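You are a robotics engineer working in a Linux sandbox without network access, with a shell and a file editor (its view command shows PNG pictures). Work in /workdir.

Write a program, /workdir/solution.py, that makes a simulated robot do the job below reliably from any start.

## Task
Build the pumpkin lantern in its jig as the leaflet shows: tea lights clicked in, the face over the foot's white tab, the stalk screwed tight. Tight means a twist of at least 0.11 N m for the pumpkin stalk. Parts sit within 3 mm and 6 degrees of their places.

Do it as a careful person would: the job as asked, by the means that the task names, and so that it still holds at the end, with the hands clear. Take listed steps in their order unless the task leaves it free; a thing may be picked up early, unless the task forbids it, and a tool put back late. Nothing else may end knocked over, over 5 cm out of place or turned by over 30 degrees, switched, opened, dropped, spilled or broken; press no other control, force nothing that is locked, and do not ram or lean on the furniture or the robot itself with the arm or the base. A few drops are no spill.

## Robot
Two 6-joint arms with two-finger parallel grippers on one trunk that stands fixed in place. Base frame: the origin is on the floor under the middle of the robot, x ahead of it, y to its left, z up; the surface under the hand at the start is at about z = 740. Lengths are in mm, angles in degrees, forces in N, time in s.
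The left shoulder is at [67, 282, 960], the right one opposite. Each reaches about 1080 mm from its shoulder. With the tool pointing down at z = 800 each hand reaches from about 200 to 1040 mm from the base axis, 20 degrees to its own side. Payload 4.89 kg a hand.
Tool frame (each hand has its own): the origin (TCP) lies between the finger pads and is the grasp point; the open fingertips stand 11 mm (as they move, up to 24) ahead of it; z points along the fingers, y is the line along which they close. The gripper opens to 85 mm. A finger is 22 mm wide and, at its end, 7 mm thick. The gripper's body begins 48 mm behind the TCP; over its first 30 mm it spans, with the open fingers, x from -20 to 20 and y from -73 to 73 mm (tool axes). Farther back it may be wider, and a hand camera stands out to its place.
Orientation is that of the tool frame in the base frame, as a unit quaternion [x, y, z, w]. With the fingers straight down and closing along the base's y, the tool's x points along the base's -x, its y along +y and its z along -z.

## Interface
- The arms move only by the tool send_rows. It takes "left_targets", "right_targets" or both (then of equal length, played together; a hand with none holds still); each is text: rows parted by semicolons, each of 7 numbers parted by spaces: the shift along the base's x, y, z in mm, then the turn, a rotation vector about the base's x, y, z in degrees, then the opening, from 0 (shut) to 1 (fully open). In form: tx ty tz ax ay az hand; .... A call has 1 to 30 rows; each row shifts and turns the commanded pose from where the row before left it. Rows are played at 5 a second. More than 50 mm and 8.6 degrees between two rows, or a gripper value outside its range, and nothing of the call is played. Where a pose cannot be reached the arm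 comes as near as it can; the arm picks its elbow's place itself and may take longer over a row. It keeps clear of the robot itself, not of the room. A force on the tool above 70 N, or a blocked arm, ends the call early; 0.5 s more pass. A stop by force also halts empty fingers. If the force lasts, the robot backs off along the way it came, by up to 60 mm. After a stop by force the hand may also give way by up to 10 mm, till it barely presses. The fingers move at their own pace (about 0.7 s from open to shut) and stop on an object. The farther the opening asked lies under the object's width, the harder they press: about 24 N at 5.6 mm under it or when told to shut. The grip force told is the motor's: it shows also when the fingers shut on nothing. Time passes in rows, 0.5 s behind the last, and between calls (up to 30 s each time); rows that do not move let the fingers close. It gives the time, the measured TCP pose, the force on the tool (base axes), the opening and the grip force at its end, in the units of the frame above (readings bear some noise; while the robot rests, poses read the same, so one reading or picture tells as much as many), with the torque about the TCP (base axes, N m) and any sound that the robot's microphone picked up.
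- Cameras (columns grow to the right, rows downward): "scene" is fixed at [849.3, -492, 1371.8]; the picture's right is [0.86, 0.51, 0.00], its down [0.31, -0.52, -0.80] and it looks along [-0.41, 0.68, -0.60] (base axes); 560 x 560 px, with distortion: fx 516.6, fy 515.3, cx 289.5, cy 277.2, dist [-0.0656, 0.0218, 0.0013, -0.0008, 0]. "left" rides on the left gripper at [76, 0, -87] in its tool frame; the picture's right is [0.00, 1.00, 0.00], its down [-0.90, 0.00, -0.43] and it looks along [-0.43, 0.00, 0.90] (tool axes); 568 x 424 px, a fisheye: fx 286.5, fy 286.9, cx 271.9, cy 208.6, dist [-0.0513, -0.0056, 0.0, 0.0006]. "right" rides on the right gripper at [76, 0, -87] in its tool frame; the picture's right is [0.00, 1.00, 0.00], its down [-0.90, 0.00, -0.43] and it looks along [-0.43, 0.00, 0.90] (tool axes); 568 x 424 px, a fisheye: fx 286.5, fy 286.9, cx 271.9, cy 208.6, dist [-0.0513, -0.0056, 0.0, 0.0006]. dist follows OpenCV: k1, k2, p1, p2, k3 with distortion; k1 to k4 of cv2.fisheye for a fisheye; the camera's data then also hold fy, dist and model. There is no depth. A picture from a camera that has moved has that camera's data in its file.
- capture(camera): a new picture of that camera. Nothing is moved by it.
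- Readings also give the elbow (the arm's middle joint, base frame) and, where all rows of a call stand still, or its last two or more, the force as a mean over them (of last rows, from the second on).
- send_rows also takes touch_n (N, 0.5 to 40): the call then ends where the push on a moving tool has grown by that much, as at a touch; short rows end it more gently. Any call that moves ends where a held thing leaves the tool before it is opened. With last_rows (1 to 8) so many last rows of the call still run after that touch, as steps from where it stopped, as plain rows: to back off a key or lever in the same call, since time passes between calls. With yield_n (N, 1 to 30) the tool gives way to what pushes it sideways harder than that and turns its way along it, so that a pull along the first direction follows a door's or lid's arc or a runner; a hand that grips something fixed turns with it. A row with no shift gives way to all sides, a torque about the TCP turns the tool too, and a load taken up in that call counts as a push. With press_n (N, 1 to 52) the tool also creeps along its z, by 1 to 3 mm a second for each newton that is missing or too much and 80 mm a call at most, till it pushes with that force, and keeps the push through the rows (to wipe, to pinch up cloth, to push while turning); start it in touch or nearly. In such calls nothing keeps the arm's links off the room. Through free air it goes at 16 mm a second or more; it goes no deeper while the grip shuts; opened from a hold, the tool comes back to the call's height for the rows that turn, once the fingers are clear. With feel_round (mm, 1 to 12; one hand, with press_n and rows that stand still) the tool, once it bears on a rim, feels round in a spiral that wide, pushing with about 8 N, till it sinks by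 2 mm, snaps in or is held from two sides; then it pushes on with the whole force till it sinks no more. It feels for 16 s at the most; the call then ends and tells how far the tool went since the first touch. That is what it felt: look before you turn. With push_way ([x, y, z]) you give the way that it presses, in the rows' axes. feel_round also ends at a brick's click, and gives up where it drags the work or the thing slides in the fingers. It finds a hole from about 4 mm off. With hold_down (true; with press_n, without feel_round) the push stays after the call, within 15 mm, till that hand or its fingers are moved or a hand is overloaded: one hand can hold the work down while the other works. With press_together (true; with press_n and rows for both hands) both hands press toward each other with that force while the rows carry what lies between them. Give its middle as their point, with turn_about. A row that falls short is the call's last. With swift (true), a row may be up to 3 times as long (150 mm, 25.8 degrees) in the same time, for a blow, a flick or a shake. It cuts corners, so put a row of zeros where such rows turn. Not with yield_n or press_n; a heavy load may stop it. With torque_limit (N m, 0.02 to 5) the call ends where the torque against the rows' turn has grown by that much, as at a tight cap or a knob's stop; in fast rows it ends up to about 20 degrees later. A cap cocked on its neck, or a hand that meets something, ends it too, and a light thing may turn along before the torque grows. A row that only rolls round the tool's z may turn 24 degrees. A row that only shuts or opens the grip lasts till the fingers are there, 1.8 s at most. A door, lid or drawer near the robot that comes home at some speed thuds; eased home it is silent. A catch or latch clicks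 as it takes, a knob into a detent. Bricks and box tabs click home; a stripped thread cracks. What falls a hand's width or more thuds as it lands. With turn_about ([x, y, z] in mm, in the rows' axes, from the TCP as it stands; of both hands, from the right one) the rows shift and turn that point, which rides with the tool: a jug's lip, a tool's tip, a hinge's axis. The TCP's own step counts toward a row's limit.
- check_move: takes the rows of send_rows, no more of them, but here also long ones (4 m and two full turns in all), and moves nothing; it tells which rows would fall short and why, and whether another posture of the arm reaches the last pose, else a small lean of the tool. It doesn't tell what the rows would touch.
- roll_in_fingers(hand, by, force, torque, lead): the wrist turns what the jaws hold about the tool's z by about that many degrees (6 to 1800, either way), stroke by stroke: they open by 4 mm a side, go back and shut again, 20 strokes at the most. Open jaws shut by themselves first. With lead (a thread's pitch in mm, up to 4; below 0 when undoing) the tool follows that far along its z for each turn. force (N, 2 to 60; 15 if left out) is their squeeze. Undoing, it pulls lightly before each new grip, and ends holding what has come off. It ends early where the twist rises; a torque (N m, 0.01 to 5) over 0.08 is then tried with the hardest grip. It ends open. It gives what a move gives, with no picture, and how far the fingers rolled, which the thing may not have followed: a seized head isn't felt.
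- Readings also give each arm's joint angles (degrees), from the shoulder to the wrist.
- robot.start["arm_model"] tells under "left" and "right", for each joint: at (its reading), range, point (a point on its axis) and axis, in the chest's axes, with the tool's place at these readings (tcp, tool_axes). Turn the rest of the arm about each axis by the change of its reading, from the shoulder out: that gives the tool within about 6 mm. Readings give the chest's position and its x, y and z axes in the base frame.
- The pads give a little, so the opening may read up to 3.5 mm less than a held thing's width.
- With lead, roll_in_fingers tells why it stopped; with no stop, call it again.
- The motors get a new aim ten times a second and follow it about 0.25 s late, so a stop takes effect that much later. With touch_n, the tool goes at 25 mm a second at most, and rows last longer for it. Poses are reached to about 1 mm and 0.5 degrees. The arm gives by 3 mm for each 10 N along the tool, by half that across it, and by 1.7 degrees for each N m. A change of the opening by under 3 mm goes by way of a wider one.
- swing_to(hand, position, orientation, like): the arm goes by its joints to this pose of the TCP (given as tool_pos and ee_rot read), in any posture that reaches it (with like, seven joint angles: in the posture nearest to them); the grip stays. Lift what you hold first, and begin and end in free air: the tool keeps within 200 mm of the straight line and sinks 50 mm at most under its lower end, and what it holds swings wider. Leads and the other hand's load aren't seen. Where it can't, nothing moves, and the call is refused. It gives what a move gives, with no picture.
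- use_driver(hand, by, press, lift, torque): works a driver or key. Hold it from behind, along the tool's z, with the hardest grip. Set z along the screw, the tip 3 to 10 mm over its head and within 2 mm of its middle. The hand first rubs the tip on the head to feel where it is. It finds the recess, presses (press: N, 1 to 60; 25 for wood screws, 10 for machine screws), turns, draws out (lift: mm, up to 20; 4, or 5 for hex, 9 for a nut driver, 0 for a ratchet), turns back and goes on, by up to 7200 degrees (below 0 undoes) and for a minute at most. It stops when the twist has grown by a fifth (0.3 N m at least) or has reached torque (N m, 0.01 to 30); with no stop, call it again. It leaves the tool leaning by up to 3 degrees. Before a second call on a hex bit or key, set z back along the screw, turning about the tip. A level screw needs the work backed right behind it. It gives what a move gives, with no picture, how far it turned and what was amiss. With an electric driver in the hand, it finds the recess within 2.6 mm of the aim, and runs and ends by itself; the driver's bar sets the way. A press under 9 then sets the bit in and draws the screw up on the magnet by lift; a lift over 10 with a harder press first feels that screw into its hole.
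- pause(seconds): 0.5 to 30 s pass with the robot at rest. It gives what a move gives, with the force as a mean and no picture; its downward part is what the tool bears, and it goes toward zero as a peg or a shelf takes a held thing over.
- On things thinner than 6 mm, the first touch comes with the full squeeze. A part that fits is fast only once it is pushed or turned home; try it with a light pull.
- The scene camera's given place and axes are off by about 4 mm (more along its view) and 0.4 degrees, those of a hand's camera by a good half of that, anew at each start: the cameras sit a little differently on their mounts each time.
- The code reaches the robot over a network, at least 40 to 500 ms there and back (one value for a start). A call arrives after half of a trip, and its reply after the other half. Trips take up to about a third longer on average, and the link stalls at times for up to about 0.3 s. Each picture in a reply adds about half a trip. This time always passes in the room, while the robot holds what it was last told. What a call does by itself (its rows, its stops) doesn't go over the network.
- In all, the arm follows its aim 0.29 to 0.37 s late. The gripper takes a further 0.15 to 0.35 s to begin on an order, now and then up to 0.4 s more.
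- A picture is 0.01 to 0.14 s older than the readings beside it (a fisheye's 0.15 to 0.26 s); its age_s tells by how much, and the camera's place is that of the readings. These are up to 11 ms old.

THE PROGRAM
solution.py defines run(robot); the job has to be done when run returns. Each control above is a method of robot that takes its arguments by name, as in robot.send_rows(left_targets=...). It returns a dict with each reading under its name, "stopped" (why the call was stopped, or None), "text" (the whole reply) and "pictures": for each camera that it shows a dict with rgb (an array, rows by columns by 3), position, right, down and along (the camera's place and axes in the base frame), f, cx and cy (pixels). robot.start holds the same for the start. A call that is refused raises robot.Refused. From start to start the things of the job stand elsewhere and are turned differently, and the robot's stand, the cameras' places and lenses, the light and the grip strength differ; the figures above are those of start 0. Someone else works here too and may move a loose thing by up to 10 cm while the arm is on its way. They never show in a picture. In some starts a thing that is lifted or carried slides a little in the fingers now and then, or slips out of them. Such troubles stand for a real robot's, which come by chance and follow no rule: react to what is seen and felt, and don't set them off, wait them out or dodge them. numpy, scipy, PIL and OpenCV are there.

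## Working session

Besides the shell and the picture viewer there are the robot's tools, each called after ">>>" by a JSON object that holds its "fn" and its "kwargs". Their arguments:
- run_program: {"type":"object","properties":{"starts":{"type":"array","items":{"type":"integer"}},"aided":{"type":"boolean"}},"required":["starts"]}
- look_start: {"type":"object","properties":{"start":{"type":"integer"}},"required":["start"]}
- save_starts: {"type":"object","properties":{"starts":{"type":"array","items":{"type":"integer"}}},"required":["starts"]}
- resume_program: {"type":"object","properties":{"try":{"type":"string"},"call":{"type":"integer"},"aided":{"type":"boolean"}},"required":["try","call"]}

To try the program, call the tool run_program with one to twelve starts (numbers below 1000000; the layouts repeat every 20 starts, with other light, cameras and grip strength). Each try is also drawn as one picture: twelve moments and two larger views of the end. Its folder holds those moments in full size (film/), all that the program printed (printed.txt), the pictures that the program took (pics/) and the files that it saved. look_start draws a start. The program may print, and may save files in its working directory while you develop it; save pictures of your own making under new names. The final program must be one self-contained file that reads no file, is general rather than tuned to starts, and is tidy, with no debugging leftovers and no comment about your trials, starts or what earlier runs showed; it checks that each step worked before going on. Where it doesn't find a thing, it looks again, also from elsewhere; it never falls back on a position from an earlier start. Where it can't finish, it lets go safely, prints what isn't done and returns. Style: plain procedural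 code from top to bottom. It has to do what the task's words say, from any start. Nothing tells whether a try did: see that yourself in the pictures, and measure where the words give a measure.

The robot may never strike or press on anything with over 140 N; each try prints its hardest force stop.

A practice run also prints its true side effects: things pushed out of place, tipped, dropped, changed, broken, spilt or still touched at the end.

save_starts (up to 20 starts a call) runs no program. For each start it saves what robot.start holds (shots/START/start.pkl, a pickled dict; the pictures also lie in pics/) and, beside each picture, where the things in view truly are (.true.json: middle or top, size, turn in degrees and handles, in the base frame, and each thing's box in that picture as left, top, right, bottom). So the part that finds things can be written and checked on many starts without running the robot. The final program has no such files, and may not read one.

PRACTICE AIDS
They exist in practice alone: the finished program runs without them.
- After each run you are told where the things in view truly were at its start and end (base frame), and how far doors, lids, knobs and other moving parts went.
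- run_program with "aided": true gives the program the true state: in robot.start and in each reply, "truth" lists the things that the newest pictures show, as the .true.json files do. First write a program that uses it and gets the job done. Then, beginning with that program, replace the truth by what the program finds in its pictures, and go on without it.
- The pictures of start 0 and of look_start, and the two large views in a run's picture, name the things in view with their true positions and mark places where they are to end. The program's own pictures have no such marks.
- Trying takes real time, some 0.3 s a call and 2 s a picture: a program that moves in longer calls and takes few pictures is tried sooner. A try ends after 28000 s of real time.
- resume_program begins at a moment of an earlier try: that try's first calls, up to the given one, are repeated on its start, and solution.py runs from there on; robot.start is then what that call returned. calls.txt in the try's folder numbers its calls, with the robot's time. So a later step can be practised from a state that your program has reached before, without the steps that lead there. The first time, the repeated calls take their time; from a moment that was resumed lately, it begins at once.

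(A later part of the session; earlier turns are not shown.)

```bash
cd /workdir && cat src/a_base.py
```

```text
"""Builds the pumpkin lantern in its jig with the right arm and its hand camera.

Lengths are in mm and angles in degrees. A pose is a 4 x 4 matrix. A part's frame has its
origin in the middle of the part's underside. The frames of the jig and of the foot have
theirs on the table under the post, with the white tab toward -y.
"""
import cv2
import numpy as np
from scipy import ndimage
from scipy.spatial.transform import Rotation

TABLE = 740.0
SURVEY_Z = 1050.0
TRAVEL_Z = 945.0
FULL_OPENING = 85.0
WRIST_OFFSET = 134.0
CAMERA_PLACE = np.array([76.0, 0.0, -87.0])
FINGERS_DOWN = np.diag([-1.0, 1.0, -1.0])
UP = np.array([0.0, 0.0, 1.0])
RACK_POST = np.array([-334.0, 135.0, 0.0])  # the upright of the rack beside the table, in the jig's frame
OUT_OF_REACH = "out of reach"

state = {}


# ---------------------------------------------------------------- poses

def turn(x=0.0, y=0.0, z=0.0):
    return cv2.Rodrigues(np.radians([float(x), float(y), float(z)]))[0]


def turn_vector(rotation):
    return Rotation.from_matrix(rotation).as_rotvec(degrees=True)


def make_pose(position=(0, 0, 0), rotation=np.eye(3)):
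    pose = np.eye(4)
    pose[:3, :3], pose[:3, 3] = rotation, position
    return pose


def flat_pose(x, y, yaw=0.0, z=TABLE):
    return make_pose((x, y, z), turn(z=yaw))


def hand_pose(position, yaw, lean=0.0):
    """At yaw 0 the camera is on the hand's -x side; a positive lean raises the camera."""
    return make_pose(position, turn(z=yaw) @ turn(y=lean) @ FINGERS_DOWN)


def shifted(pose, shift):
    return make_pose(pose[:3, 3] + shift, pose[:3, :3])


def at_height(pose, z):
    return shifted(pose, (z - pose[2, 3]) * UP)


def carried(pose, points):
    return np.asarray(points, float) @ pose[:3, :3].T + pose[:3, 3]


def inverse(pose):
    return make_pose(-pose[:3, 3] @ pose[:3, :3], pose[:3, :3].T)


def yaw_of(pose):
    return np.degrees(np.arctan2(-pose[0, 1], pose[1, 1]))


def bearing(vector):
    return np.degrees(np.arctan2(vector[1], vector[0]))


def heading(angle):
    angle = np.radians(angle)
    return np.stack([np.cos(angle), np.sin(angle), 0 * angle], -1)


def wrapped(angle, period=360.0):
    return (angle + period / 2) % period - period / 2


def apart(a, b):
    """The level distance between two poses."""
    return np.linalg.norm(a[:2, 3] - b[:2, 3])


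# ---------------------------------------------------------------- the arm

def tool(hand="right"):
    reading = state["reading"]
    return make_pose(reading[hand + "_tool_pos"], Rotation.from_quat(reading[hand + "_ee_rot"]).as_matrix())


def grip_width():
    return state["reading"]["right_gripper_width"]


def fingertip(width):
    """How far the fingertips stand ahead of the TCP at this opening."""
    return np.sqrt(57.0 ** 2 - (width / 2 - 6) ** 2) - 32.7


def shoulder(hand="right"):
    start = state["robot"].start
    return np.add(start["arm_model"][hand]["point"][0], start["chest position"])


def arm_posture(pose):
    """The right arm's base angle, wrist roll and stretch from shoulder to wrist for a tool pose."""
    wrist = pose[:3, 3] - 242 * pose[:3, 2] - shoulder()
    base = bearing(wrist) - np.degrees(np.arcsin(min(1.0, WRIST_OFFSET / np.hypot(*wrist[:2]))))
    side = heading(base + 90)
    link = np.cross(side, pose[:3, 2])
    link /= np.linalg.norm(link)
    across = np.cross(pose[:3, 2], link)
    roll = np.degrees(np.arctan2(np.cross(across, pose[:3, 1]) @ pose[:3, 2], across @ pose[:3, 1]))
    first_wrist = wrist + 100 * link - WRIST_OFFSET * side
    return base, roll, np.linalg.norm(first_wrist), first_wrist @ heading(base)


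def reachable(pose):
    """Whether the right arm can take the pose, with hand, camera and wrist clear of the tall obstacles."""
    _, roll, stretch, ahead = arm_posture(pose)
    corners = carried(pose, [(0, -75, -60), (0, 75, -60), (98, 0, -100), (0, 0, -242)])
    clear = all(np.hypot(*(corners - place).T[:2]).min() > room for place, room in state["obstacles"])
    return clear and abs(roll) < 168 and 160 < stretch < 795 and ahead > 110


def play(rows, hand="right", **options):
    """Sends rows of shift and turn with the present opening. Returns why they ended early, or None."""
    opening = state["opening"] / FULL_OPENING if hand == "right" else 1.0
    for first in range(0, len(rows), 30):
        text = "; ".join(" ".join(f"{value:.3f}" for value in (*row, opening)) for row in rows[first:first + 30])
        state["reading"] = reading = state["robot"].send_rows(**{hand + "_targets": text}, **options)
        state["heard"] += str(reading.get("heard", ""))
        stopped = reading["stopped"] or (OUT_OF_REACH if OUT_OF_REACH in reading["text"] else None)
        if stopped:
            break
    state["aim"] = tool()[:3, 3]
    return stopped


def line_of_poses(start, goal, spin=0.0, step=40.0):
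    """Poses a row apart along the straight line from start to goal, turning by spin about the upright."""
    shift = goal[:3, 3] - start[:3, 3]
    rest = turn_vector(turn(z=-spin) @ goal[:3, :3] @ start[:3, :3].T)
    count = max(1, int(np.ceil(max(np.linalg.norm(shift) / step, np.hypot(abs(spin) + abs(rest[2]), np.hypot(*rest[:2])) / 8))))
    return [make_pose(start[:3, 3] + share * shift, turn(z=spin * share) @ turn(*rest * share) @ start[:3, :3])
            for share in np.linspace(0, 1, count + 1)]


def rows_along(poses):
    return [[*(after - before)[:3, 3], *turn_vector(after[:3, :3] @ before[:3, :3].T)] for before, after in zip(poses, poses[1:])]


def wrist_spin(start, goal):
    """The turn about the upright from start to goal, the way round that the right wrist allows."""
    before, after = arm_posture(start), arm_posture(goal)
    spin = (after[0] - after[1]) - (before[0] - before[1])
    return spin + wrapped(yaw_of(goal) - yaw_of(start) - spin)


def move(*goals, step=40.0, **options):
    """Moves the right hand through the poses. Returns why it ended early, or None."""
    start = tool()
    start[:3, 3] += 0.35 * (state["aim"] - start[:3, 3])
    rows = []
    for before, after in zip((start, *goals), goals):
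        rows += rows_along(line_of_poses(before, after, wrist_spin(before, after), step))
    stopped = play(rows + [[0.0] * 6], **options)
    if not stopped:
        state["aim"] = goals[-1][:3, 3]
    return stopped


def settle(goal, within=0.3):
    """Moves to the pose and corrects what the arm is off by."""
    for _ in range(5):
        if move(goal):
            return False
        if apart(tool(), goal) < within and abs(tool()[2, 3] - goal[2, 3]) < 1:
            break
    return True


def above(pose, z=TRAVEL_Z):
    return at_height(pose, max(z, pose[2, 3]))


def rise():
    if tool()[2, 3] < TRAVEL_Z - 5 and move(above(tool())):
        raise RuntimeError("the hand could not draw back")


def at_easy_reach(pose):
    """The pose drawn in or pushed out along the arm to where the hand can turn freely."""
    base, _, _, ahead = arm_posture(pose)
    return shifted(pose, (400 - ahead) * heading(base))


def cross_over(goal, z=TRAVEL_Z, step=40.0):
    """Goes up to that height and across to the pose or over it. Returns why it ended early, or None."""
    start, goal = above(tool(), z), above(goal, z)
    direct = all(reachable(pose) for pose in line_of_poses(start, goal, wrist_spin(start, goal))[1:])
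    stopped = move(start, goal, step=step) if direct else OUT_OF_REACH
    if stopped == OUT_OF_REACH:
        start = above(tool(), z)
        stopped = move(start, at_easy_reach(start), at_easy_reach(goal), goal, step=step)
    return stopped


def travel(goal):
    if cross_over(goal):
        raise RuntimeError("the arm was stopped on its way")


def set_opening(width):
    state["opening"] = width
    play([[0.0] * 6] * 2)


def left_arm_frame(hand):
    """The frame at the left shoulder whose x runs along the forearm; the hand is off to its right."""
    offset = hand[:3, 3] - shoulder("left")
    direction = bearing(offset) + np.degrees(np.arcsin(WRIST_OFFSET / np.hypot(*offset[:2])))
    return make_pose(shoulder("left"), turn(z=direction))


def way_to_park(start, post, room):
    """Poses that take the left hand that far from the rack's upright, back along its arm and up.

    None if the arm reaches round the upright's far side: then it is behind the work, and can stay.
    """
    frame = left_arm_frame(start)
    ahead, aside, _ = (post - start[:3, 3]) @ frame[:3, :3]
    if ahead > -60:
        gap = np.array([abs(ahead), aside, 0])
        clear = shifted(start, frame[:3, :3] @ gap * min(0, 1 - room / np.linalg.norm(gap)))
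    elif aside > WRIST_OFFSET:
        swing = np.degrees(min(0, aside - WRIST_OFFSET - room) / apart(frame, make_pose(post)))
        clear = make_pose(frame[:3, 3] + turn(z=swing) @ (start[:3, 3] - frame[:3, 3]), start[:3, :3])
    else:
        return None
    back = make_pose(carried(left_arm_frame(clear), (260, -WRIST_OFFSET, 0)), start[:3, :3])
    return [start, clear, at_height(back, max(start[2, 3], 1120.0)), at_height(back, 1400.0)]


def park_left_arm(jig):
    """Takes the left arm out of the right arm's way, with more room if it touches something."""
    post = carried(jig, RACK_POST)
    state["obstacles"] = [(post, 60)]
    for room in (140, 170, 200):
        way = way_to_park(tool("left"), post, room)
        if way is None:
            state["obstacles"].append((tool("left")[:3, 3], 130))
            return
        rows = [row for pair in zip(way, way[1:]) for row in rows_along(line_of_poses(*pair, step=20))]
        if not play(rows + [[0.0] * 6], hand="left", touch_n=10) and tool("left")[2, 3] > 1380:
            return
    raise RuntimeError("the left arm could not be parked")


# ---------------------------------------------------------------- pictures

def make_view(picture):
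    view = dict(picture, rgb=picture["rgb"].astype(np.float32))
    view["pose"] = make_pose(picture["position"], np.transpose([picture["right"], picture["down"], picture["along"]]))
    rows, columns = np.indices(view["rgb"].shape[:2])
    view["valid"] = np.ones(rows.shape, np.uint8)
    if view["model"] == "fisheye":
        view["valid"][np.hypot(columns - view["cx"], rows - view["cy"]) > 285] = 0
    view["valid"][[0, -1]] = view["valid"][:, [0, -1]] = 0
    return view


def hide(view, corners):
    """Masks out what a convex body with these corners covers."""
    cv2.fillConvexPoly(view["valid"], cv2.convexHull(np.round(project(view, corners)).astype(np.int32)), 0)


def hand_view(picture, hand="right"):
    """A hand camera's picture with the calibrated camera pose and the fingers masked out."""
    view = make_view(picture)
    view["tool"] = tool(hand)
    view["pose"][:3, 3] = carried(view["tool"], CAMERA_PLACE)
    view["mounted"] = view["pose"]
    view["pose"] = view["mounted"] @ state["mount"]
    width = state["reading"][hand + "_gripper_width"]
    half, tip = width / 2, fingertip(width)
    pad = [(half - 0.5, tip + 0.5), (half + 8, tip + 0.5), (half + 15, tip - 14), (half + 15, tip - 42), (half - 0.5, tip - 42)]
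    link = [(half + 8, tip - 28), (half + 24, tip - 36), (half + 28, tip - 44), (70, -62), (5, -60), (half - 2, tip - 42)]
    for block, depth in ((pad, 12), (link, 14)):
        for side in (-1, 1):
            hide(view, carried(view["tool"], [(x, side * y, z) for y, z in block for x in (-depth, depth)]))
    view["valid"][368:] = 0
    return view


def look():
    return hand_view(state["robot"].capture(camera="right")["pictures"]["right"])


def look_from(position, yaw):
    """Takes a picture with the camera as near to that position as the arm gets at about that yaw."""
    if state["opening"] != FULL_OPENING:
        rise()
        state["opening"] = FULL_OPENING
    base = shoulder()
    for inward in range(0, 400, 20):
        for change in (0, 20, -20, 45, -45):
            for sign in (1, -1):
                pose = hand_pose(position + sign * inward * heading(bearing(base - position)), yaw + change, 12.0)
                pose = shifted(pose, -pose[:3, :3] @ CAMERA_PLACE)
                pose[2, 3] = position[2]
                if reachable(pose):
                    travel(pose)
                    play([[0.0] * 6])
                    return look()
    raise RuntimeError("no viewpoint is within reach")


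def lens(view, points):
    """The pixels of points that are given in the camera's axes."""
    x, y, z = points[..., 0], points[..., 1], points[..., 2]
    k = view["dist"]
    if view["model"] == "fisheye":
        radius = np.maximum(np.hypot(x, y), 1e-9)
        angle = np.arctan2(radius, z)
        scale = angle * np.polyval([k[3], k[2], k[1], k[0], 1], angle ** 2) / radius
        u, v = x * scale, y * scale
    else:
        x, y = np.clip(x / np.maximum(z, 1), -2, 2), np.clip(y / np.maximum(z, 1), -2, 2)
        square = x * x + y * y
        scale = np.polyval([k[4], k[1], k[0], 1], square)
        u = x * scale + 2 * k[2] * x * y + k[3] * (square + 2 * x * x)
        v = y * scale + 2 * k[3] * x * y + k[2] * (square + 2 * y * y)
    return np.stack([view["f"] * u + view["cx"], view["fy"] * v + view["cy"]], -1)


def project(view, points):
    return lens(view, carried(inverse(view["pose"]), points))


def sample(image, pixels):
    """The image's values at a two-dimensional array of pixels; zero outside it."""
    return cv2.remap(image, pixels.astype(np.float32), None, cv2.INTER_LINEAR)


def grid(xs, ys, z=0.0):
    x, y = np.meshgrid(xs, ys)
    return np.stack([x, y, np.full(x.shape, z)], -1)


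# ---------------------------------------------------------------- fitting outlines to pictures
# An outline has one row a point: its place, its tangent (anticlockwise round the thing, as the
# camera sees it) and the colour that grows outward across the edge, or zeros for any change.

RED, BLUE = np.eye(3)[[0, 2]]
WHITE = np.ones(3) / np.sqrt(3)
ANY = np.zeros(3)


def line(start, end, colour, spacing=2.0):
    start, end = np.array(start, float), np.array(end, float)
    length = np.linalg.norm(end - start)
    count = max(1, int(length / spacing))
    points = start + np.outer((np.arange(count) + 0.5) / count, end - start)
    return np.hstack([points, np.tile([*(end - start) / length, *colour], (count, 1))])


def arc(radius, z, colour, middle=0.0, span=180.0, centre=(0, 0), spacing=2.0):
    count = max(3, int(np.radians(2 * span) * radius / spacing))
    angles = middle + span * ((2 * np.arange(count) + 1) / count - 1)
    return np.hstack([radius * heading(angles) + [*centre, z], heading(angles + 90), np.tile(colour, (count, 1))])


def flanks(radius, low, high, colour, eye):
    """The two sides of an upright cylinder as seen from the eye."""
    spread = np.degrees(np.arccos(min(1.0, radius / np.hypot(*eye[:2]))))
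    right, left = radius * heading(bearing(eye) + spread), radius * heading(bearing(eye) - spread)
    sides = np.vstack([line(right + low * UP, right + high * UP, colour), line(left + high * UP, left + low * UP, colour)])
    return sides if np.hypot(*eye[:2]) > radius + 0.15 * eye[2] else sides[:0]


def carried_outline(pose, outline):
    return np.hstack([carried(pose, outline[:, :3]), outline[:, 3:6] @ pose[:3, :3].T, outline[:, 6:]])


def turned_outline(outline, yaw):
    return carried_outline(make_pose(rotation=turn(z=yaw)), outline)


def find_edges(view, to_camera, outline, reach):
    """Searches across the outline for edges; gives the pixels, normals, offsets and which were seen."""
    pixels = lens(view, carried(to_camera, outline[:, :3]))
    along = lens(view, carried(to_camera, outline[:, :3] + 0.1 * outline[:, 3:6])) - pixels
    along /= np.linalg.norm(along, axis=1, keepdims=True) + 1e-9
    normals = along[:, ::-1] * [-1, 1]
    steps = np.arange(-reach - 2, reach + 2.1, 0.5)
    across = pixels[:, None] + steps[None, :, None] * normals[:, None]
    strips = sum(sample(view["rgb"], across + side * along[:, None]) for side in (-1, 0, 1)) / 3
    slopes = 2 * ndimage.gaussian_filter1d(strips, 1.5, axis=1, order=1)
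    strength = np.where(outline[:, 6:].any(1)[:, None], np.einsum("nsc,nc->ns", slopes, outline[:, 6:]),
                        np.linalg.norm(slopes, axis=2))
    peaks = (strength >= np.roll(strength, 1, 1)) & (strength >= np.roll(strength, -1, 1)) & (abs(steps) <= reach)
    best = np.argmax(np.where(peaks, strength, 0) / (1 + (steps / reach) ** 2), axis=1).clip(1, len(steps) - 2)
    index = np.arange(len(best))
    before, top, after = strength[index, best - 1], strength[index, best], strength[index, best + 1]
    offsets = steps[best] + 0.25 * (before - after) / np.minimum(before - 2 * top + after, -1e-6)
    in_view = sample(view["valid"], across)[:, abs(steps) <= 2].all(1)
    return pixels, normals, np.where(peaks[index, best] & (top > 2.5), offsets, 1e3), in_view


def fit_outlines(sightings, start, spread, reaches=(5, 3, 2, 2)):
    """Fits numbers so that outlines lie on the pictures' edges.

    A sighting is a view, a function from the eye's place to an outline, and a function from the
    numbers to the outline's pose in the camera's axes. Gives the numbers and the share of the
    points in view that lie on an edge.
    """
    start = np.array(start, float)
    numbers, prior = start.copy(), np.diag(0.3 / np.array(spread, float)) ** 2
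    for reach in reaches:
        offsets, slopes = [], []
        for view, outline_from, to_camera in sightings:
            pose = to_camera(numbers)
            outline = outline_from(inverse(pose)[:3, 3])
            pixels, normals, found, in_view = find_edges(view, pose, outline, reach)
            nudged = [lens(view, carried(to_camera(numbers + nudge), outline[:, :3])) for nudge in 0.01 * np.eye(len(start))]
            offsets.append(found[in_view])
            slopes.append(np.transpose([((other - pixels) * normals).sum(1) / 0.01 for other in nudged])[in_view])
        offsets, slopes = np.concatenate(offsets), np.vstack(slopes)
        change = np.zeros(len(start))
        for scale in np.geomspace(reach, 0.2 * reach, 6):
            weighted = slopes.T / (1 + ((offsets - slopes @ change) / scale) ** 2) ** 2
            change = np.linalg.solve(weighted @ slopes + prior, weighted @ offsets + prior @ (start - numbers))
        numbers += change
    return numbers, np.sum(abs(offsets - slopes @ change) < 0.9) / max(len(offsets), 25)


def sighting(view, outline_from, pose_from):
    """A sighting of a thing whose pose in the base frame follows from the numbers."""
    to_camera = inverse(view["pose"])
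    return view, outline_from, lambda numbers: to_camera @ pose_from(numbers)
```

```bash
cd /workdir && cat src/b_jig.py src/c_parts.py
```

```text
# ---------------------------------------------------------------- the jig and the foot

SOCKET_X = 25.1
POST_TOP = 136.0


def board_outline(eye):
    sides = []
    for yaw, (x, y) in zip((0, 90, 180, 270), ((75, 80), (80, 75)) * 2):
        if eye @ heading(yaw) < x - 5:
            sides.append(turned_outline(line((x, 5 - y, 6.5), (x, y - 5, 6.5), BLUE, 4), yaw))
    return np.vstack(sides)


def label_outline(eye):
    corners = np.array([(10.2, -74.2, 18.6), (10.2, -63.8, 18.6), (-10.2, -63.8, 18.6), (-10.2, -74.2, 18.6)])
    return np.vstack([line(0.85 * a + 0.15 * b, 0.15 * a + 0.85 * b, -WHITE, 1.2)
                      for a, b in zip(corners, np.roll(corners, -1, 0))])


def foot_outline(eye):
    edges = [label_outline(eye), flanks(3.3, 70, 120, WHITE, eye)]
    for yaw in (0, 90, 180, 270):
        if eye @ heading(yaw) < 50:
            edges += [turned_outline(line((52.8, y, 13.8), (52.8, y + 22, 13.8), RED), yaw) for y in (-42, 20)]
    return np.vstack(edges)


def covered_foot_outline(eye):
    return np.vstack([label_outline(eye), flanks(3.8, 126, 135, RED, eye),
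                      arc(3.4, POST_TOP, RED, bearing(eye) + 180, 60, spacing=0.7)])


def pads_outline(eye):
    """The edges of the fully open finger pads, in the tool frame."""
    half, tip = 42.5, 9.1
    pad = np.vstack([line((11.7, half + 1, tip), (11.7, half + 6, tip), ANY), line((9.7, half, tip), (-8.3, half, tip), ANY, 3),
                     line((-10.3, half, tip - 4), (-10.3, half, tip - 30), ANY, 4)])
    return np.vstack([pad, pad * [1, -1, 1, 1, -1, 1, 1, 1, 1]])


def jig_pattern(yaw, pitch):
    """The jig from above, in the logarithms of its colours over the cloth's."""
    steps = np.arange(-96, 96.1, pitch)
    x, y, _ = np.moveaxis(grid(steps, steps) @ turn(z=yaw), -1, 0)
    pattern = np.zeros(x.shape + (3,), np.float32)
    pattern[(abs(x) < 77) & (abs(y) < 77)] = -0.2, -0.45, -0.6
    pattern[(abs(x) < 53) & (abs(y) < 53)] = -1.2, -1.15, -1.0
    return cv2.GaussianBlur(pattern, (0, 0), 2.5 / pitch)


def match_jig(view, middle, half, pitch):
    """The best match of the jig's pattern in a square of the table: its score and its pose but for quarter turns."""
    steps = np.arange(-half, half + 0.1, pitch)
    pixels = project(view, grid(middle[0] + steps, middle[1] + steps, TABLE + 12))
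    plan = np.log(sample(cv2.GaussianBlur(view["rgb"], (0, 0), 0.7), pixels) + 15)
    valid = sample(view["valid"], pixels).astype(np.float32)
    best = 0.0, None
    for yaw in np.arange(0, 90, 1.5 * pitch):
        pattern = jig_pattern(yaw, pitch)
        scores = cv2.matchTemplate(plan, pattern, cv2.TM_CCOEFF_NORMED)
        scores *= cv2.matchTemplate(valid, np.ones(pattern.shape[:2], np.float32), cv2.TM_CCORR) > 0.8 * pattern[..., 0].size
        _, score, _, (column, row) = cv2.minMaxLoc(scores)
        if score > best[0]:
            best = score, flat_pose(middle[0] + steps[column] + 96, middle[1] + steps[row] + 96, yaw)
    return best


def tab_contrast(view, jig):
    """How much lighter the place of the white label is than the black tab on both sides of it."""
    blue = sample(view["rgb"], project(view, carried(jig, grid(np.arange(-20, 20.1), np.arange(-71, -65.0), 18.4))))[..., 2]
    across = np.log(blue.mean(0) + 15)
    return across[16:25].mean() - max(across[:12].min(), across[-12:].min())


def with_tab(view, guess):
    """The jig's pose if the view clearly shows it near the guess, white tab and all; else None."""
    score, jig = match_jig(view, guess[:2, 3], 160, 2)
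    if score < 0.75:
        return None
    jig = max((jig @ flat_pose(0, 0, yaw, 0) for yaw in (0, 90, 180, 270)), key=lambda pose: tab_contrast(view, pose))
    return jig if tab_contrast(view, jig) > 0.4 else None


def facing(position):
    """The yaw at which the camera is on the robot's side of the hand."""
    return bearing(position - shoulder())


def look_beside(jig):
    position = jig[:3, 3] + turn(z=facing(jig[:3, 3])) @ (-50, -120, SURVEY_Z - TABLE)
    return look_from(position, facing(position))


def find_jig():
    """Finds the jig roughly: in the first pictures, from closer by, or else by a scan of the table."""
    views = [make_view(picture) for picture in state["robot"].start["pictures"].values()]
    scan = [np.array([x, y, SURVEY_Z + 30]) for x, y in ((550, -100), (450, -350), (750, -200), (350, -150))]
    for viewpoint in [None] + scan:
        if viewpoint is not None:
            views = [look_from(viewpoint, facing(viewpoint))]
        matches = [(*match_jig(view, (650, 0), 600, 4), view) for view in views]
        for score, guess, view in sorted(matches, key=lambda match: -match[0]):
            if score > 0.65 and apart(guess, make_pose(shoulder())) < 950:
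                jig = with_tab(view, guess)
                if jig is None:
                    jig = with_tab(look_beside(guess), guess)
                if jig is not None:
                    return jig
    raise RuntimeError("the jig was not found")


def survey(jig):
    """Pictures of the table on both sides of the jig and in front of it, with the hand turned about."""
    views = [look_beside(jig)]
    for x, y, change in ((-150, -110, 0), (-40, -130, 70), (110, -170, -20), (270, -110, 0), (200, 30, -60), (60, 0, -130)):
        position = carried(jig, (x, y, SURVEY_Z - TABLE))
        views.append(look_from(position, yaw_of(jig) + 90 + change))
    return views


def mount_pose(numbers):
    return make_pose(numbers[:3], turn(*numbers[3:6]))


def calibrate(rough, views):
    """Fits the hand camera's mount together with the poses of the jig and of the foot in it."""
    def board_pose(numbers):
        return flat_pose(*numbers[6:9])

    def foot_pose(numbers):
        return board_pose(numbers) @ flat_pose(*numbers[9:12], z=0)

    def seen(view, outline_from, pose_from):
        return view, outline_from, lambda numbers: inverse(view["mounted"] @ mount_pose(numbers)) @ pose_from(numbers)

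    jig = next((pose for pose in (with_tab(view, rough) for view in views) if pose is not None), rough)
    start = [0] * 6 + [*jig[:2, 3], yaw_of(jig), 0, 0, 0]
    sightings = [seen(view, *pair) for view in views for pair in ((board_outline, board_pose), (foot_outline, foot_pose))]
    sightings += [seen(dict(view, valid=np.ones_like(view["valid"])), pads_outline, lambda _, pose=view["tool"]: pose) for view in views]
    numbers, share = fit_outlines(sightings, start, [3] * 3 + [0.5] * 3 + [5, 5, 3, 0.5, 0.5, 0.5], (10, 8, 6, 4, 3, 2, 2))
    if share < 0.6:
        raise RuntimeError("the jig could not be measured")
    state["mount"] = mount_pose(numbers)
    for view in views:
        view["pose"] = view["mounted"] @ state["mount"]
    print("mount", np.round(numbers, 2).tolist(), round(share, 2))  # DEV
    return foot_pose(numbers)


# ---------------------------------------------------------------- the parts

def cylinder_outline(radius, low, high, colour, eye):
    spread = np.degrees(np.arccos(min(1.0, radius / np.hypot(*eye[:2]))))
    edges = [arc(radius, high, colour, bearing(eye) + 180, 180 - spread), flanks(radius, low + 1, high - 1, colour, eye)]
    return np.vstack(edges + [arc(radius, low, colour, bearing(eye), spread)] * int(spread > 10))


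def flame_outline(eye, radius=4.3, stretch=np.array([1, 1, 1.6]), middle=26.5 * UP):
    """The flame is an upright egg: a ball's outline, stretched."""
    sight = (eye - middle) / stretch
    ball = make_pose(rotation=turn(z=bearing(sight)) @ turn(y=np.degrees(np.arccos(sight[2] / np.linalg.norm(sight)))))
    ring = arc(radius, 0, BLUE, 0, 110, spacing=0.8)
    return np.hstack([carried(ball, ring[:, :3]) * stretch + middle, carried(ball, ring[:, 3:6]) * stretch, ring[:, 6:]])


def tea_light_outline(eye):
    return np.vstack([cylinder_outline(18, 0, 20, ANY, eye), arc(18, 20, ANY, bearing(eye), 60, spacing=3), flame_outline(eye)])


def shell_outline(eye):
    return arc(26, 93, ANY)


def lid_outline(eye):
    return np.vstack([cylinder_outline(29, 5, 15, ANY, eye), arc(4.5, 15, ANY, spacing=1)])


def collar_outline(eye, leaf_height=1.5):
    side = np.array([(12.5, 5.7, 0), (15, 6.8, 0), (18, 6.8, 0), (20, 5.8, 0), (27.6, 0, 0)]) + leaf_height * UP
    corners = np.vstack([side * [1, -1, 1], side[-2::-1]])
    leaf = np.vstack([line(a, b, RED) for a, b in zip(corners, corners[1:])])
    return np.vstack([turned_outline(leaf, yaw) for yaw in range(0, 360, 72)] + [arc(4.6, 9, ANY, spacing=1.5)])


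def stalk_outline(eye):
    return cylinder_outline(12.5, 0, 32, WHITE, eye)


def toppled_light_outline(eye):
    """A tea light on its side, with the flame over the origin and pointing along -x."""
    pose = make_pose((26.5, 0, 18), turn(y=-90))
    eye = carried(inverse(pose), eye)
    ends = [arc(18, z, ANY, bearing(eye), 80) for z in (0, 20)]
    return carried_outline(pose, np.vstack(ends + [flanks(18, 1, 19, ANY, eye), flanks(4, 22, 32, BLUE, eye)]))


def toppled_lid_outline(eye):
    return np.vstack([cylinder_outline(29, 0, 10, ANY, eye), arc(25, 15, ANY, bearing(eye), 120), arc(4.5, 15, ANY, spacing=1)])


def toppled_collar_outline(eye):
    return collar_outline(eye, leaf_height=7.5)


# width: across the place where it is gripped. grip: the fingertips' height above its underside.
# ledge: the height of what lies under the fingertips. lean: the hand's lean while it is put in.
# slack: a touch within this height of its seat is the seat, since any rim is higher.
# chamfer: a touch within this height of its seat is on a slope, down which a push slides it.
# marks: (colour, height, inner radius, outer radius, whether the colour is there or absent).
PARTS = {
    "tea light": dict(radius=18, width=36, grip=7.3, ledge=0, lean=12, slack=3.7, chamfer=5.7, outline=tea_light_outline,
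                      marks=[("flame", 27, 0, 3, True), ("white", 20, 9, 16, True), ("flame", 20, 9, 30, False)]),
    "shell": dict(radius=68, width=57.5, grip=82, ledge=80, lean=0, slack=5, chamfer=0, outline=shell_outline,
                  marks=[("orange", 55, 32, 58, True), ("orange", 40, 72, 84, False)]),
    "lid": dict(radius=29, width=57, grip=6.5, ledge=0, lean=0, slack=3, chamfer=0, outline=lid_outline,
                marks=[("orange", 15, 8, 27, True), ("orange", 12, 32, 42, False)]),
    "collar": dict(radius=28, width=22, grip=4, ledge=2, lean=0, slack=3.5, chamfer=0, outline=collar_outline,
                   marks=[("green", 3, 7, 16, True), ("green", 2, 28, 38, False)]),
    "stalk": dict(radius=13, width=25, grip=12, ledge=0, lean=0, slack=1.2, chamfer=3.3, outline=stalk_outline,
                  marks=[("brown", 16, 0, 11, True), ("brown", 16, 17, 28, False)]),
}

# A part that has slipped may lie on its side or upside down; its frame then stands upright on the table.
# grasps: where and at which yaws the hand can take it. release: the TCP's height when it is stood up.
PARTS |= {
    "toppled tea light": dict(radius=32, width=36, grip=11, ledge=0, lean=-28, release=22, outline=toppled_light_outline,
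                              grasps=[(14.5, 0, 0)], marks=[("flame", 18, 0, 3, True), ("flame", 18, 13, 30, False)]),
    "toppled lid": dict(radius=29, width=57, grip=2, ledge=0, lean=-44, release=27, outline=toppled_lid_outline,
                        grasps=[(0, 0, yaw) for yaw in range(0, 360, 10)], marks=PARTS["lid"]["marks"]),
    "toppled collar": dict(radius=28, width=47, grip=2, ledge=0, lean=-44, release=25, outline=toppled_collar_outline,
                           grasps=[(0, 0, yaw) for yaw in range(18, 360, 36)], marks=PARTS["collar"]["marks"]),
}


def ramp(values, zero, one):
    return np.clip((values - zero) / (one - zero), 0, 1)


def colour_maps(view):
    """For each colour of interest, how much each pixel looks like it, judged against the cloth."""
    if "maps" not in view:
        pixels = view["rgb"][view["valid"] > 0][::7]
        cloth = np.median(pixels[pixels[:, 1] > 0.7 * np.percentile(pixels[:, 1], 90)], axis=0)
        red, green, blue = np.moveaxis(cv2.GaussianBlur(view["rgb"], (0, 0), 0.7) / cloth + 0.01, -1, 0)
        warm, yellow = (red - green) / (red + green), (green - blue) / (green + blue)
        view["maps"] = {
            "orange": ramp(warm, 0.13, 0.2) * ramp(red, 0.4, 0.6),
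            "green": ramp(warm, -0.04, -0.1),
            "brown": ramp(warm, 0.02, 0.06) * ramp(warm, 0.3, 0.24) * ramp(green, 0.72, 0.58),
            "flame": ramp(yellow, 0.04, 0.12) * ramp(warm, 0, 0.03) * ramp(warm, 0.2, 0.15) * ramp(green, 0.3, 0.45),
            "white": ramp(yellow, 0, -0.025) * ramp(green, 0.4, 0.6),
            "cloth": ramp(abs(warm), 0.05, 0.035) * ramp(yellow, -0.035, -0.02) * ramp(yellow, 0.08, 0.06) * ramp(green, 0.4, 0.5),
        }
        view["maps"]["cloth"] = cv2.morphologyEx(view["maps"]["cloth"], cv2.MORPH_CLOSE, np.ones((7, 7)))
    return view["maps"]


def colour_at(views, colour, points):
    """How much each view shows the colour at a two-dimensional array of points; NaN where it doesn't see them."""
    layers = []
    for view in views:
        pixels = project(view, points)
        layers.append(np.where(sample(view["valid"], pixels), sample(colour_maps(view)[colour], pixels), np.nan))
    return np.array(layers)


def candidates(name, views, middle, half, pitch=2.0):
    """The places in a square of the table whose colours match the part best."""
    steps = np.arange(-half - 90, half + 90.1, pitch)
    score = 1.0
    for colour, z, inner, outer, present in PARTS[name]["marks"]:
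        layers = colour_at(views, colour, grid(middle[0] + steps, middle[1] + steps, TABLE + z))
        if present:
            agreed = np.nansum(layers, 0) / np.maximum(np.isfinite(layers).sum(0), 1)
        else:
            agreed = 1 - np.nan_to_num(np.fmin.reduce(layers), nan=0.5)
        distance = pitch * np.hypot(*(np.indices([2 * int(outer / pitch) + 1] * 2) - int(outer / pitch)))
        ring = (distance >= inner) & (distance <= outer)
        score = score * cv2.filter2D(agreed, -1, ring / ring.sum())
    peaks = (score == ndimage.maximum_filter(score, int(30 / pitch))) & (score > 0.3)
    peaks &= np.maximum.outer(abs(steps), abs(steps)) <= half
    rows, columns = np.nonzero(peaks)
    order = np.argsort(-score[rows, columns])[:6]
    return [(score[rows[i], columns[i]], flat_pose(middle[0] + steps[columns[i]], middle[1] + steps[rows[i]])) for i in order]


def leaf_yaw(views, pose):
    angles = np.arange(0, 360, 3.0)
    ring = np.array([radius * heading(angles) + [0, 0, 2] for radius in (18, 20, 22, 24)])
    green = np.nan_to_num(colour_at(views, "green", carried(pose, ring)), nan=0.3).mean((0, 1))
    return yaw_of(pose) + bearing(green @ heading(5 * angles)) / 5


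def fit_pose(name, views, guess, reaches=(5, 3, 2, 2)):
    """Refines the place and yaw of a part at the guess's height; also gives how well it fits."""
    def pose_from(numbers):
        return flat_pose(*numbers, z=guess[2, 3])

    yaw = leaf_yaw(views, guess) if name.endswith("collar") else yaw_of(guess)
    sightings = [sighting(view, PARTS[name]["outline"], pose_from) for view in views]
    numbers, share = fit_outlines(sightings, [*guess[:2, 3], yaw], (4, 4, 4 if name in ("collar", "toppled collar", "toppled tea light") else 1e-3), reaches)
    return pose_from(numbers), share


def openness(views, points):
    """For each point, from 0 to 1: whether some view sees the bare cloth through it."""
    seen = np.nan_to_num(np.fmax.reduce(colour_at(views, "cloth", points)), nan=0.0)
    for light in state["places"].get("tea light", []):  # these look too much like the cloth
        seen *= np.linalg.norm(points - light[:3, 3] - 15 * UP, axis=-1) > 28
    return seen


def on_cloth(name, views, pose):
    ring = np.array([(PARTS[name]["radius"] + gap) * heading(np.arange(0, 360, 10.0)) for gap in (12, 20, 28)])
    return openness(views, ring + pose[:3, 3]).mean()


def find_parts(name, views, middle, half):
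    """The poses of such parts on the table within a square, the surest first."""
    least_score, least_share = {"shell": (0.8, 0.55), "tea light": (0.4, 0.52)}.get(name, (0.4, 0.72))
    yaws = range(0, 360, 20) if name == "toppled tea light" else [0]
    found = []
    for score, guess in candidates(name, views, middle, half):
        pose, share = max((fit_pose(name, views, flat_pose(*guess[:2, 3], yaw)) for yaw in yaws), key=lambda fit: fit[1])
        print("   cand", name, np.round(pose[:2, 3], 1), round(yaw_of(pose)), round(score, 2), round(share, 2), round(on_cloth(name, views, pose), 2)) if score * share > 0.3 else 0  # DEV
        if score > least_score and share > least_share and apart(pose, state["foot"]) > 80 and on_cloth(name, views, pose) > 0.25:
            found.append((score * share, pose))
    return [pose for _, pose in sorted(found, key=lambda entry: -entry[0])]


def face_yaw(views, shell):
    """The shell's yaw, from its dark eyes, nose and mouth, and how well they match."""
    angles, heights = np.meshgrid(np.arange(-180, 180, 0.5), np.arange(36, 72.0))
    radii = 67 * np.sqrt(1 - ((heights - 36) / 49.5) ** 2)
    points = radii[..., None] * heading(angles) + heights[..., None] * UP
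    normals = points * [1, 1, 0] / 67 ** 2 + (heights[..., None] - 36) * UP / 49.5 ** 2
    points = points + shell[:3, 3]
    dark, weight = np.zeros(angles.shape), np.zeros(angles.shape)
    for view in views:
        sight = view["pose"][:3, 3] - points
        frontal = (sight * normals).sum(-1) / np.linalg.norm(sight, axis=-1) / np.linalg.norm(normals, axis=-1)
        pixels = project(view, points)
        trust = ramp(frontal, 0.15, 0.8) ** 2 * sample(view["valid"], pixels)
        if trust.sum() > 100:
            red = sample(view["rgb"], pixels)[..., 0]
            dark += trust * ramp(red / np.median(red[trust > 0]), 0.85, 0.4)
            weight += trust
    seen = (weight > 0.01).astype(float)
    dark /= np.maximum(weight, 1e-6)
    eyes = (heights >= 50) & (abs(abs(angles) - 18) < 9 * (65.5 - heights) / 15.5)
    nose = (heights >= 38) & (abs(angles) < 4 * (47 - heights) / 9)
    pattern = ndimage.gaussian_filter((eyes | nose).astype(float), (1, 2))

    def round_sum(image, mask):
        return np.fft.irfft((np.fft.rfft(image) * np.conj(np.fft.rfft(np.fft.ifftshift(mask, 1)))).sum(0))

    overlap = round_sum(dark * seen, pattern)
    energy = round_sum(seen * dark ** 2, abs(angles) < 60) * np.maximum(round_sum(seen, pattern ** 2), 0.8 * (pattern ** 2).sum())
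    match = overlap / np.sqrt(energy + 100)
    return angles[0, np.argmax(match)] + 90, match.max()
```

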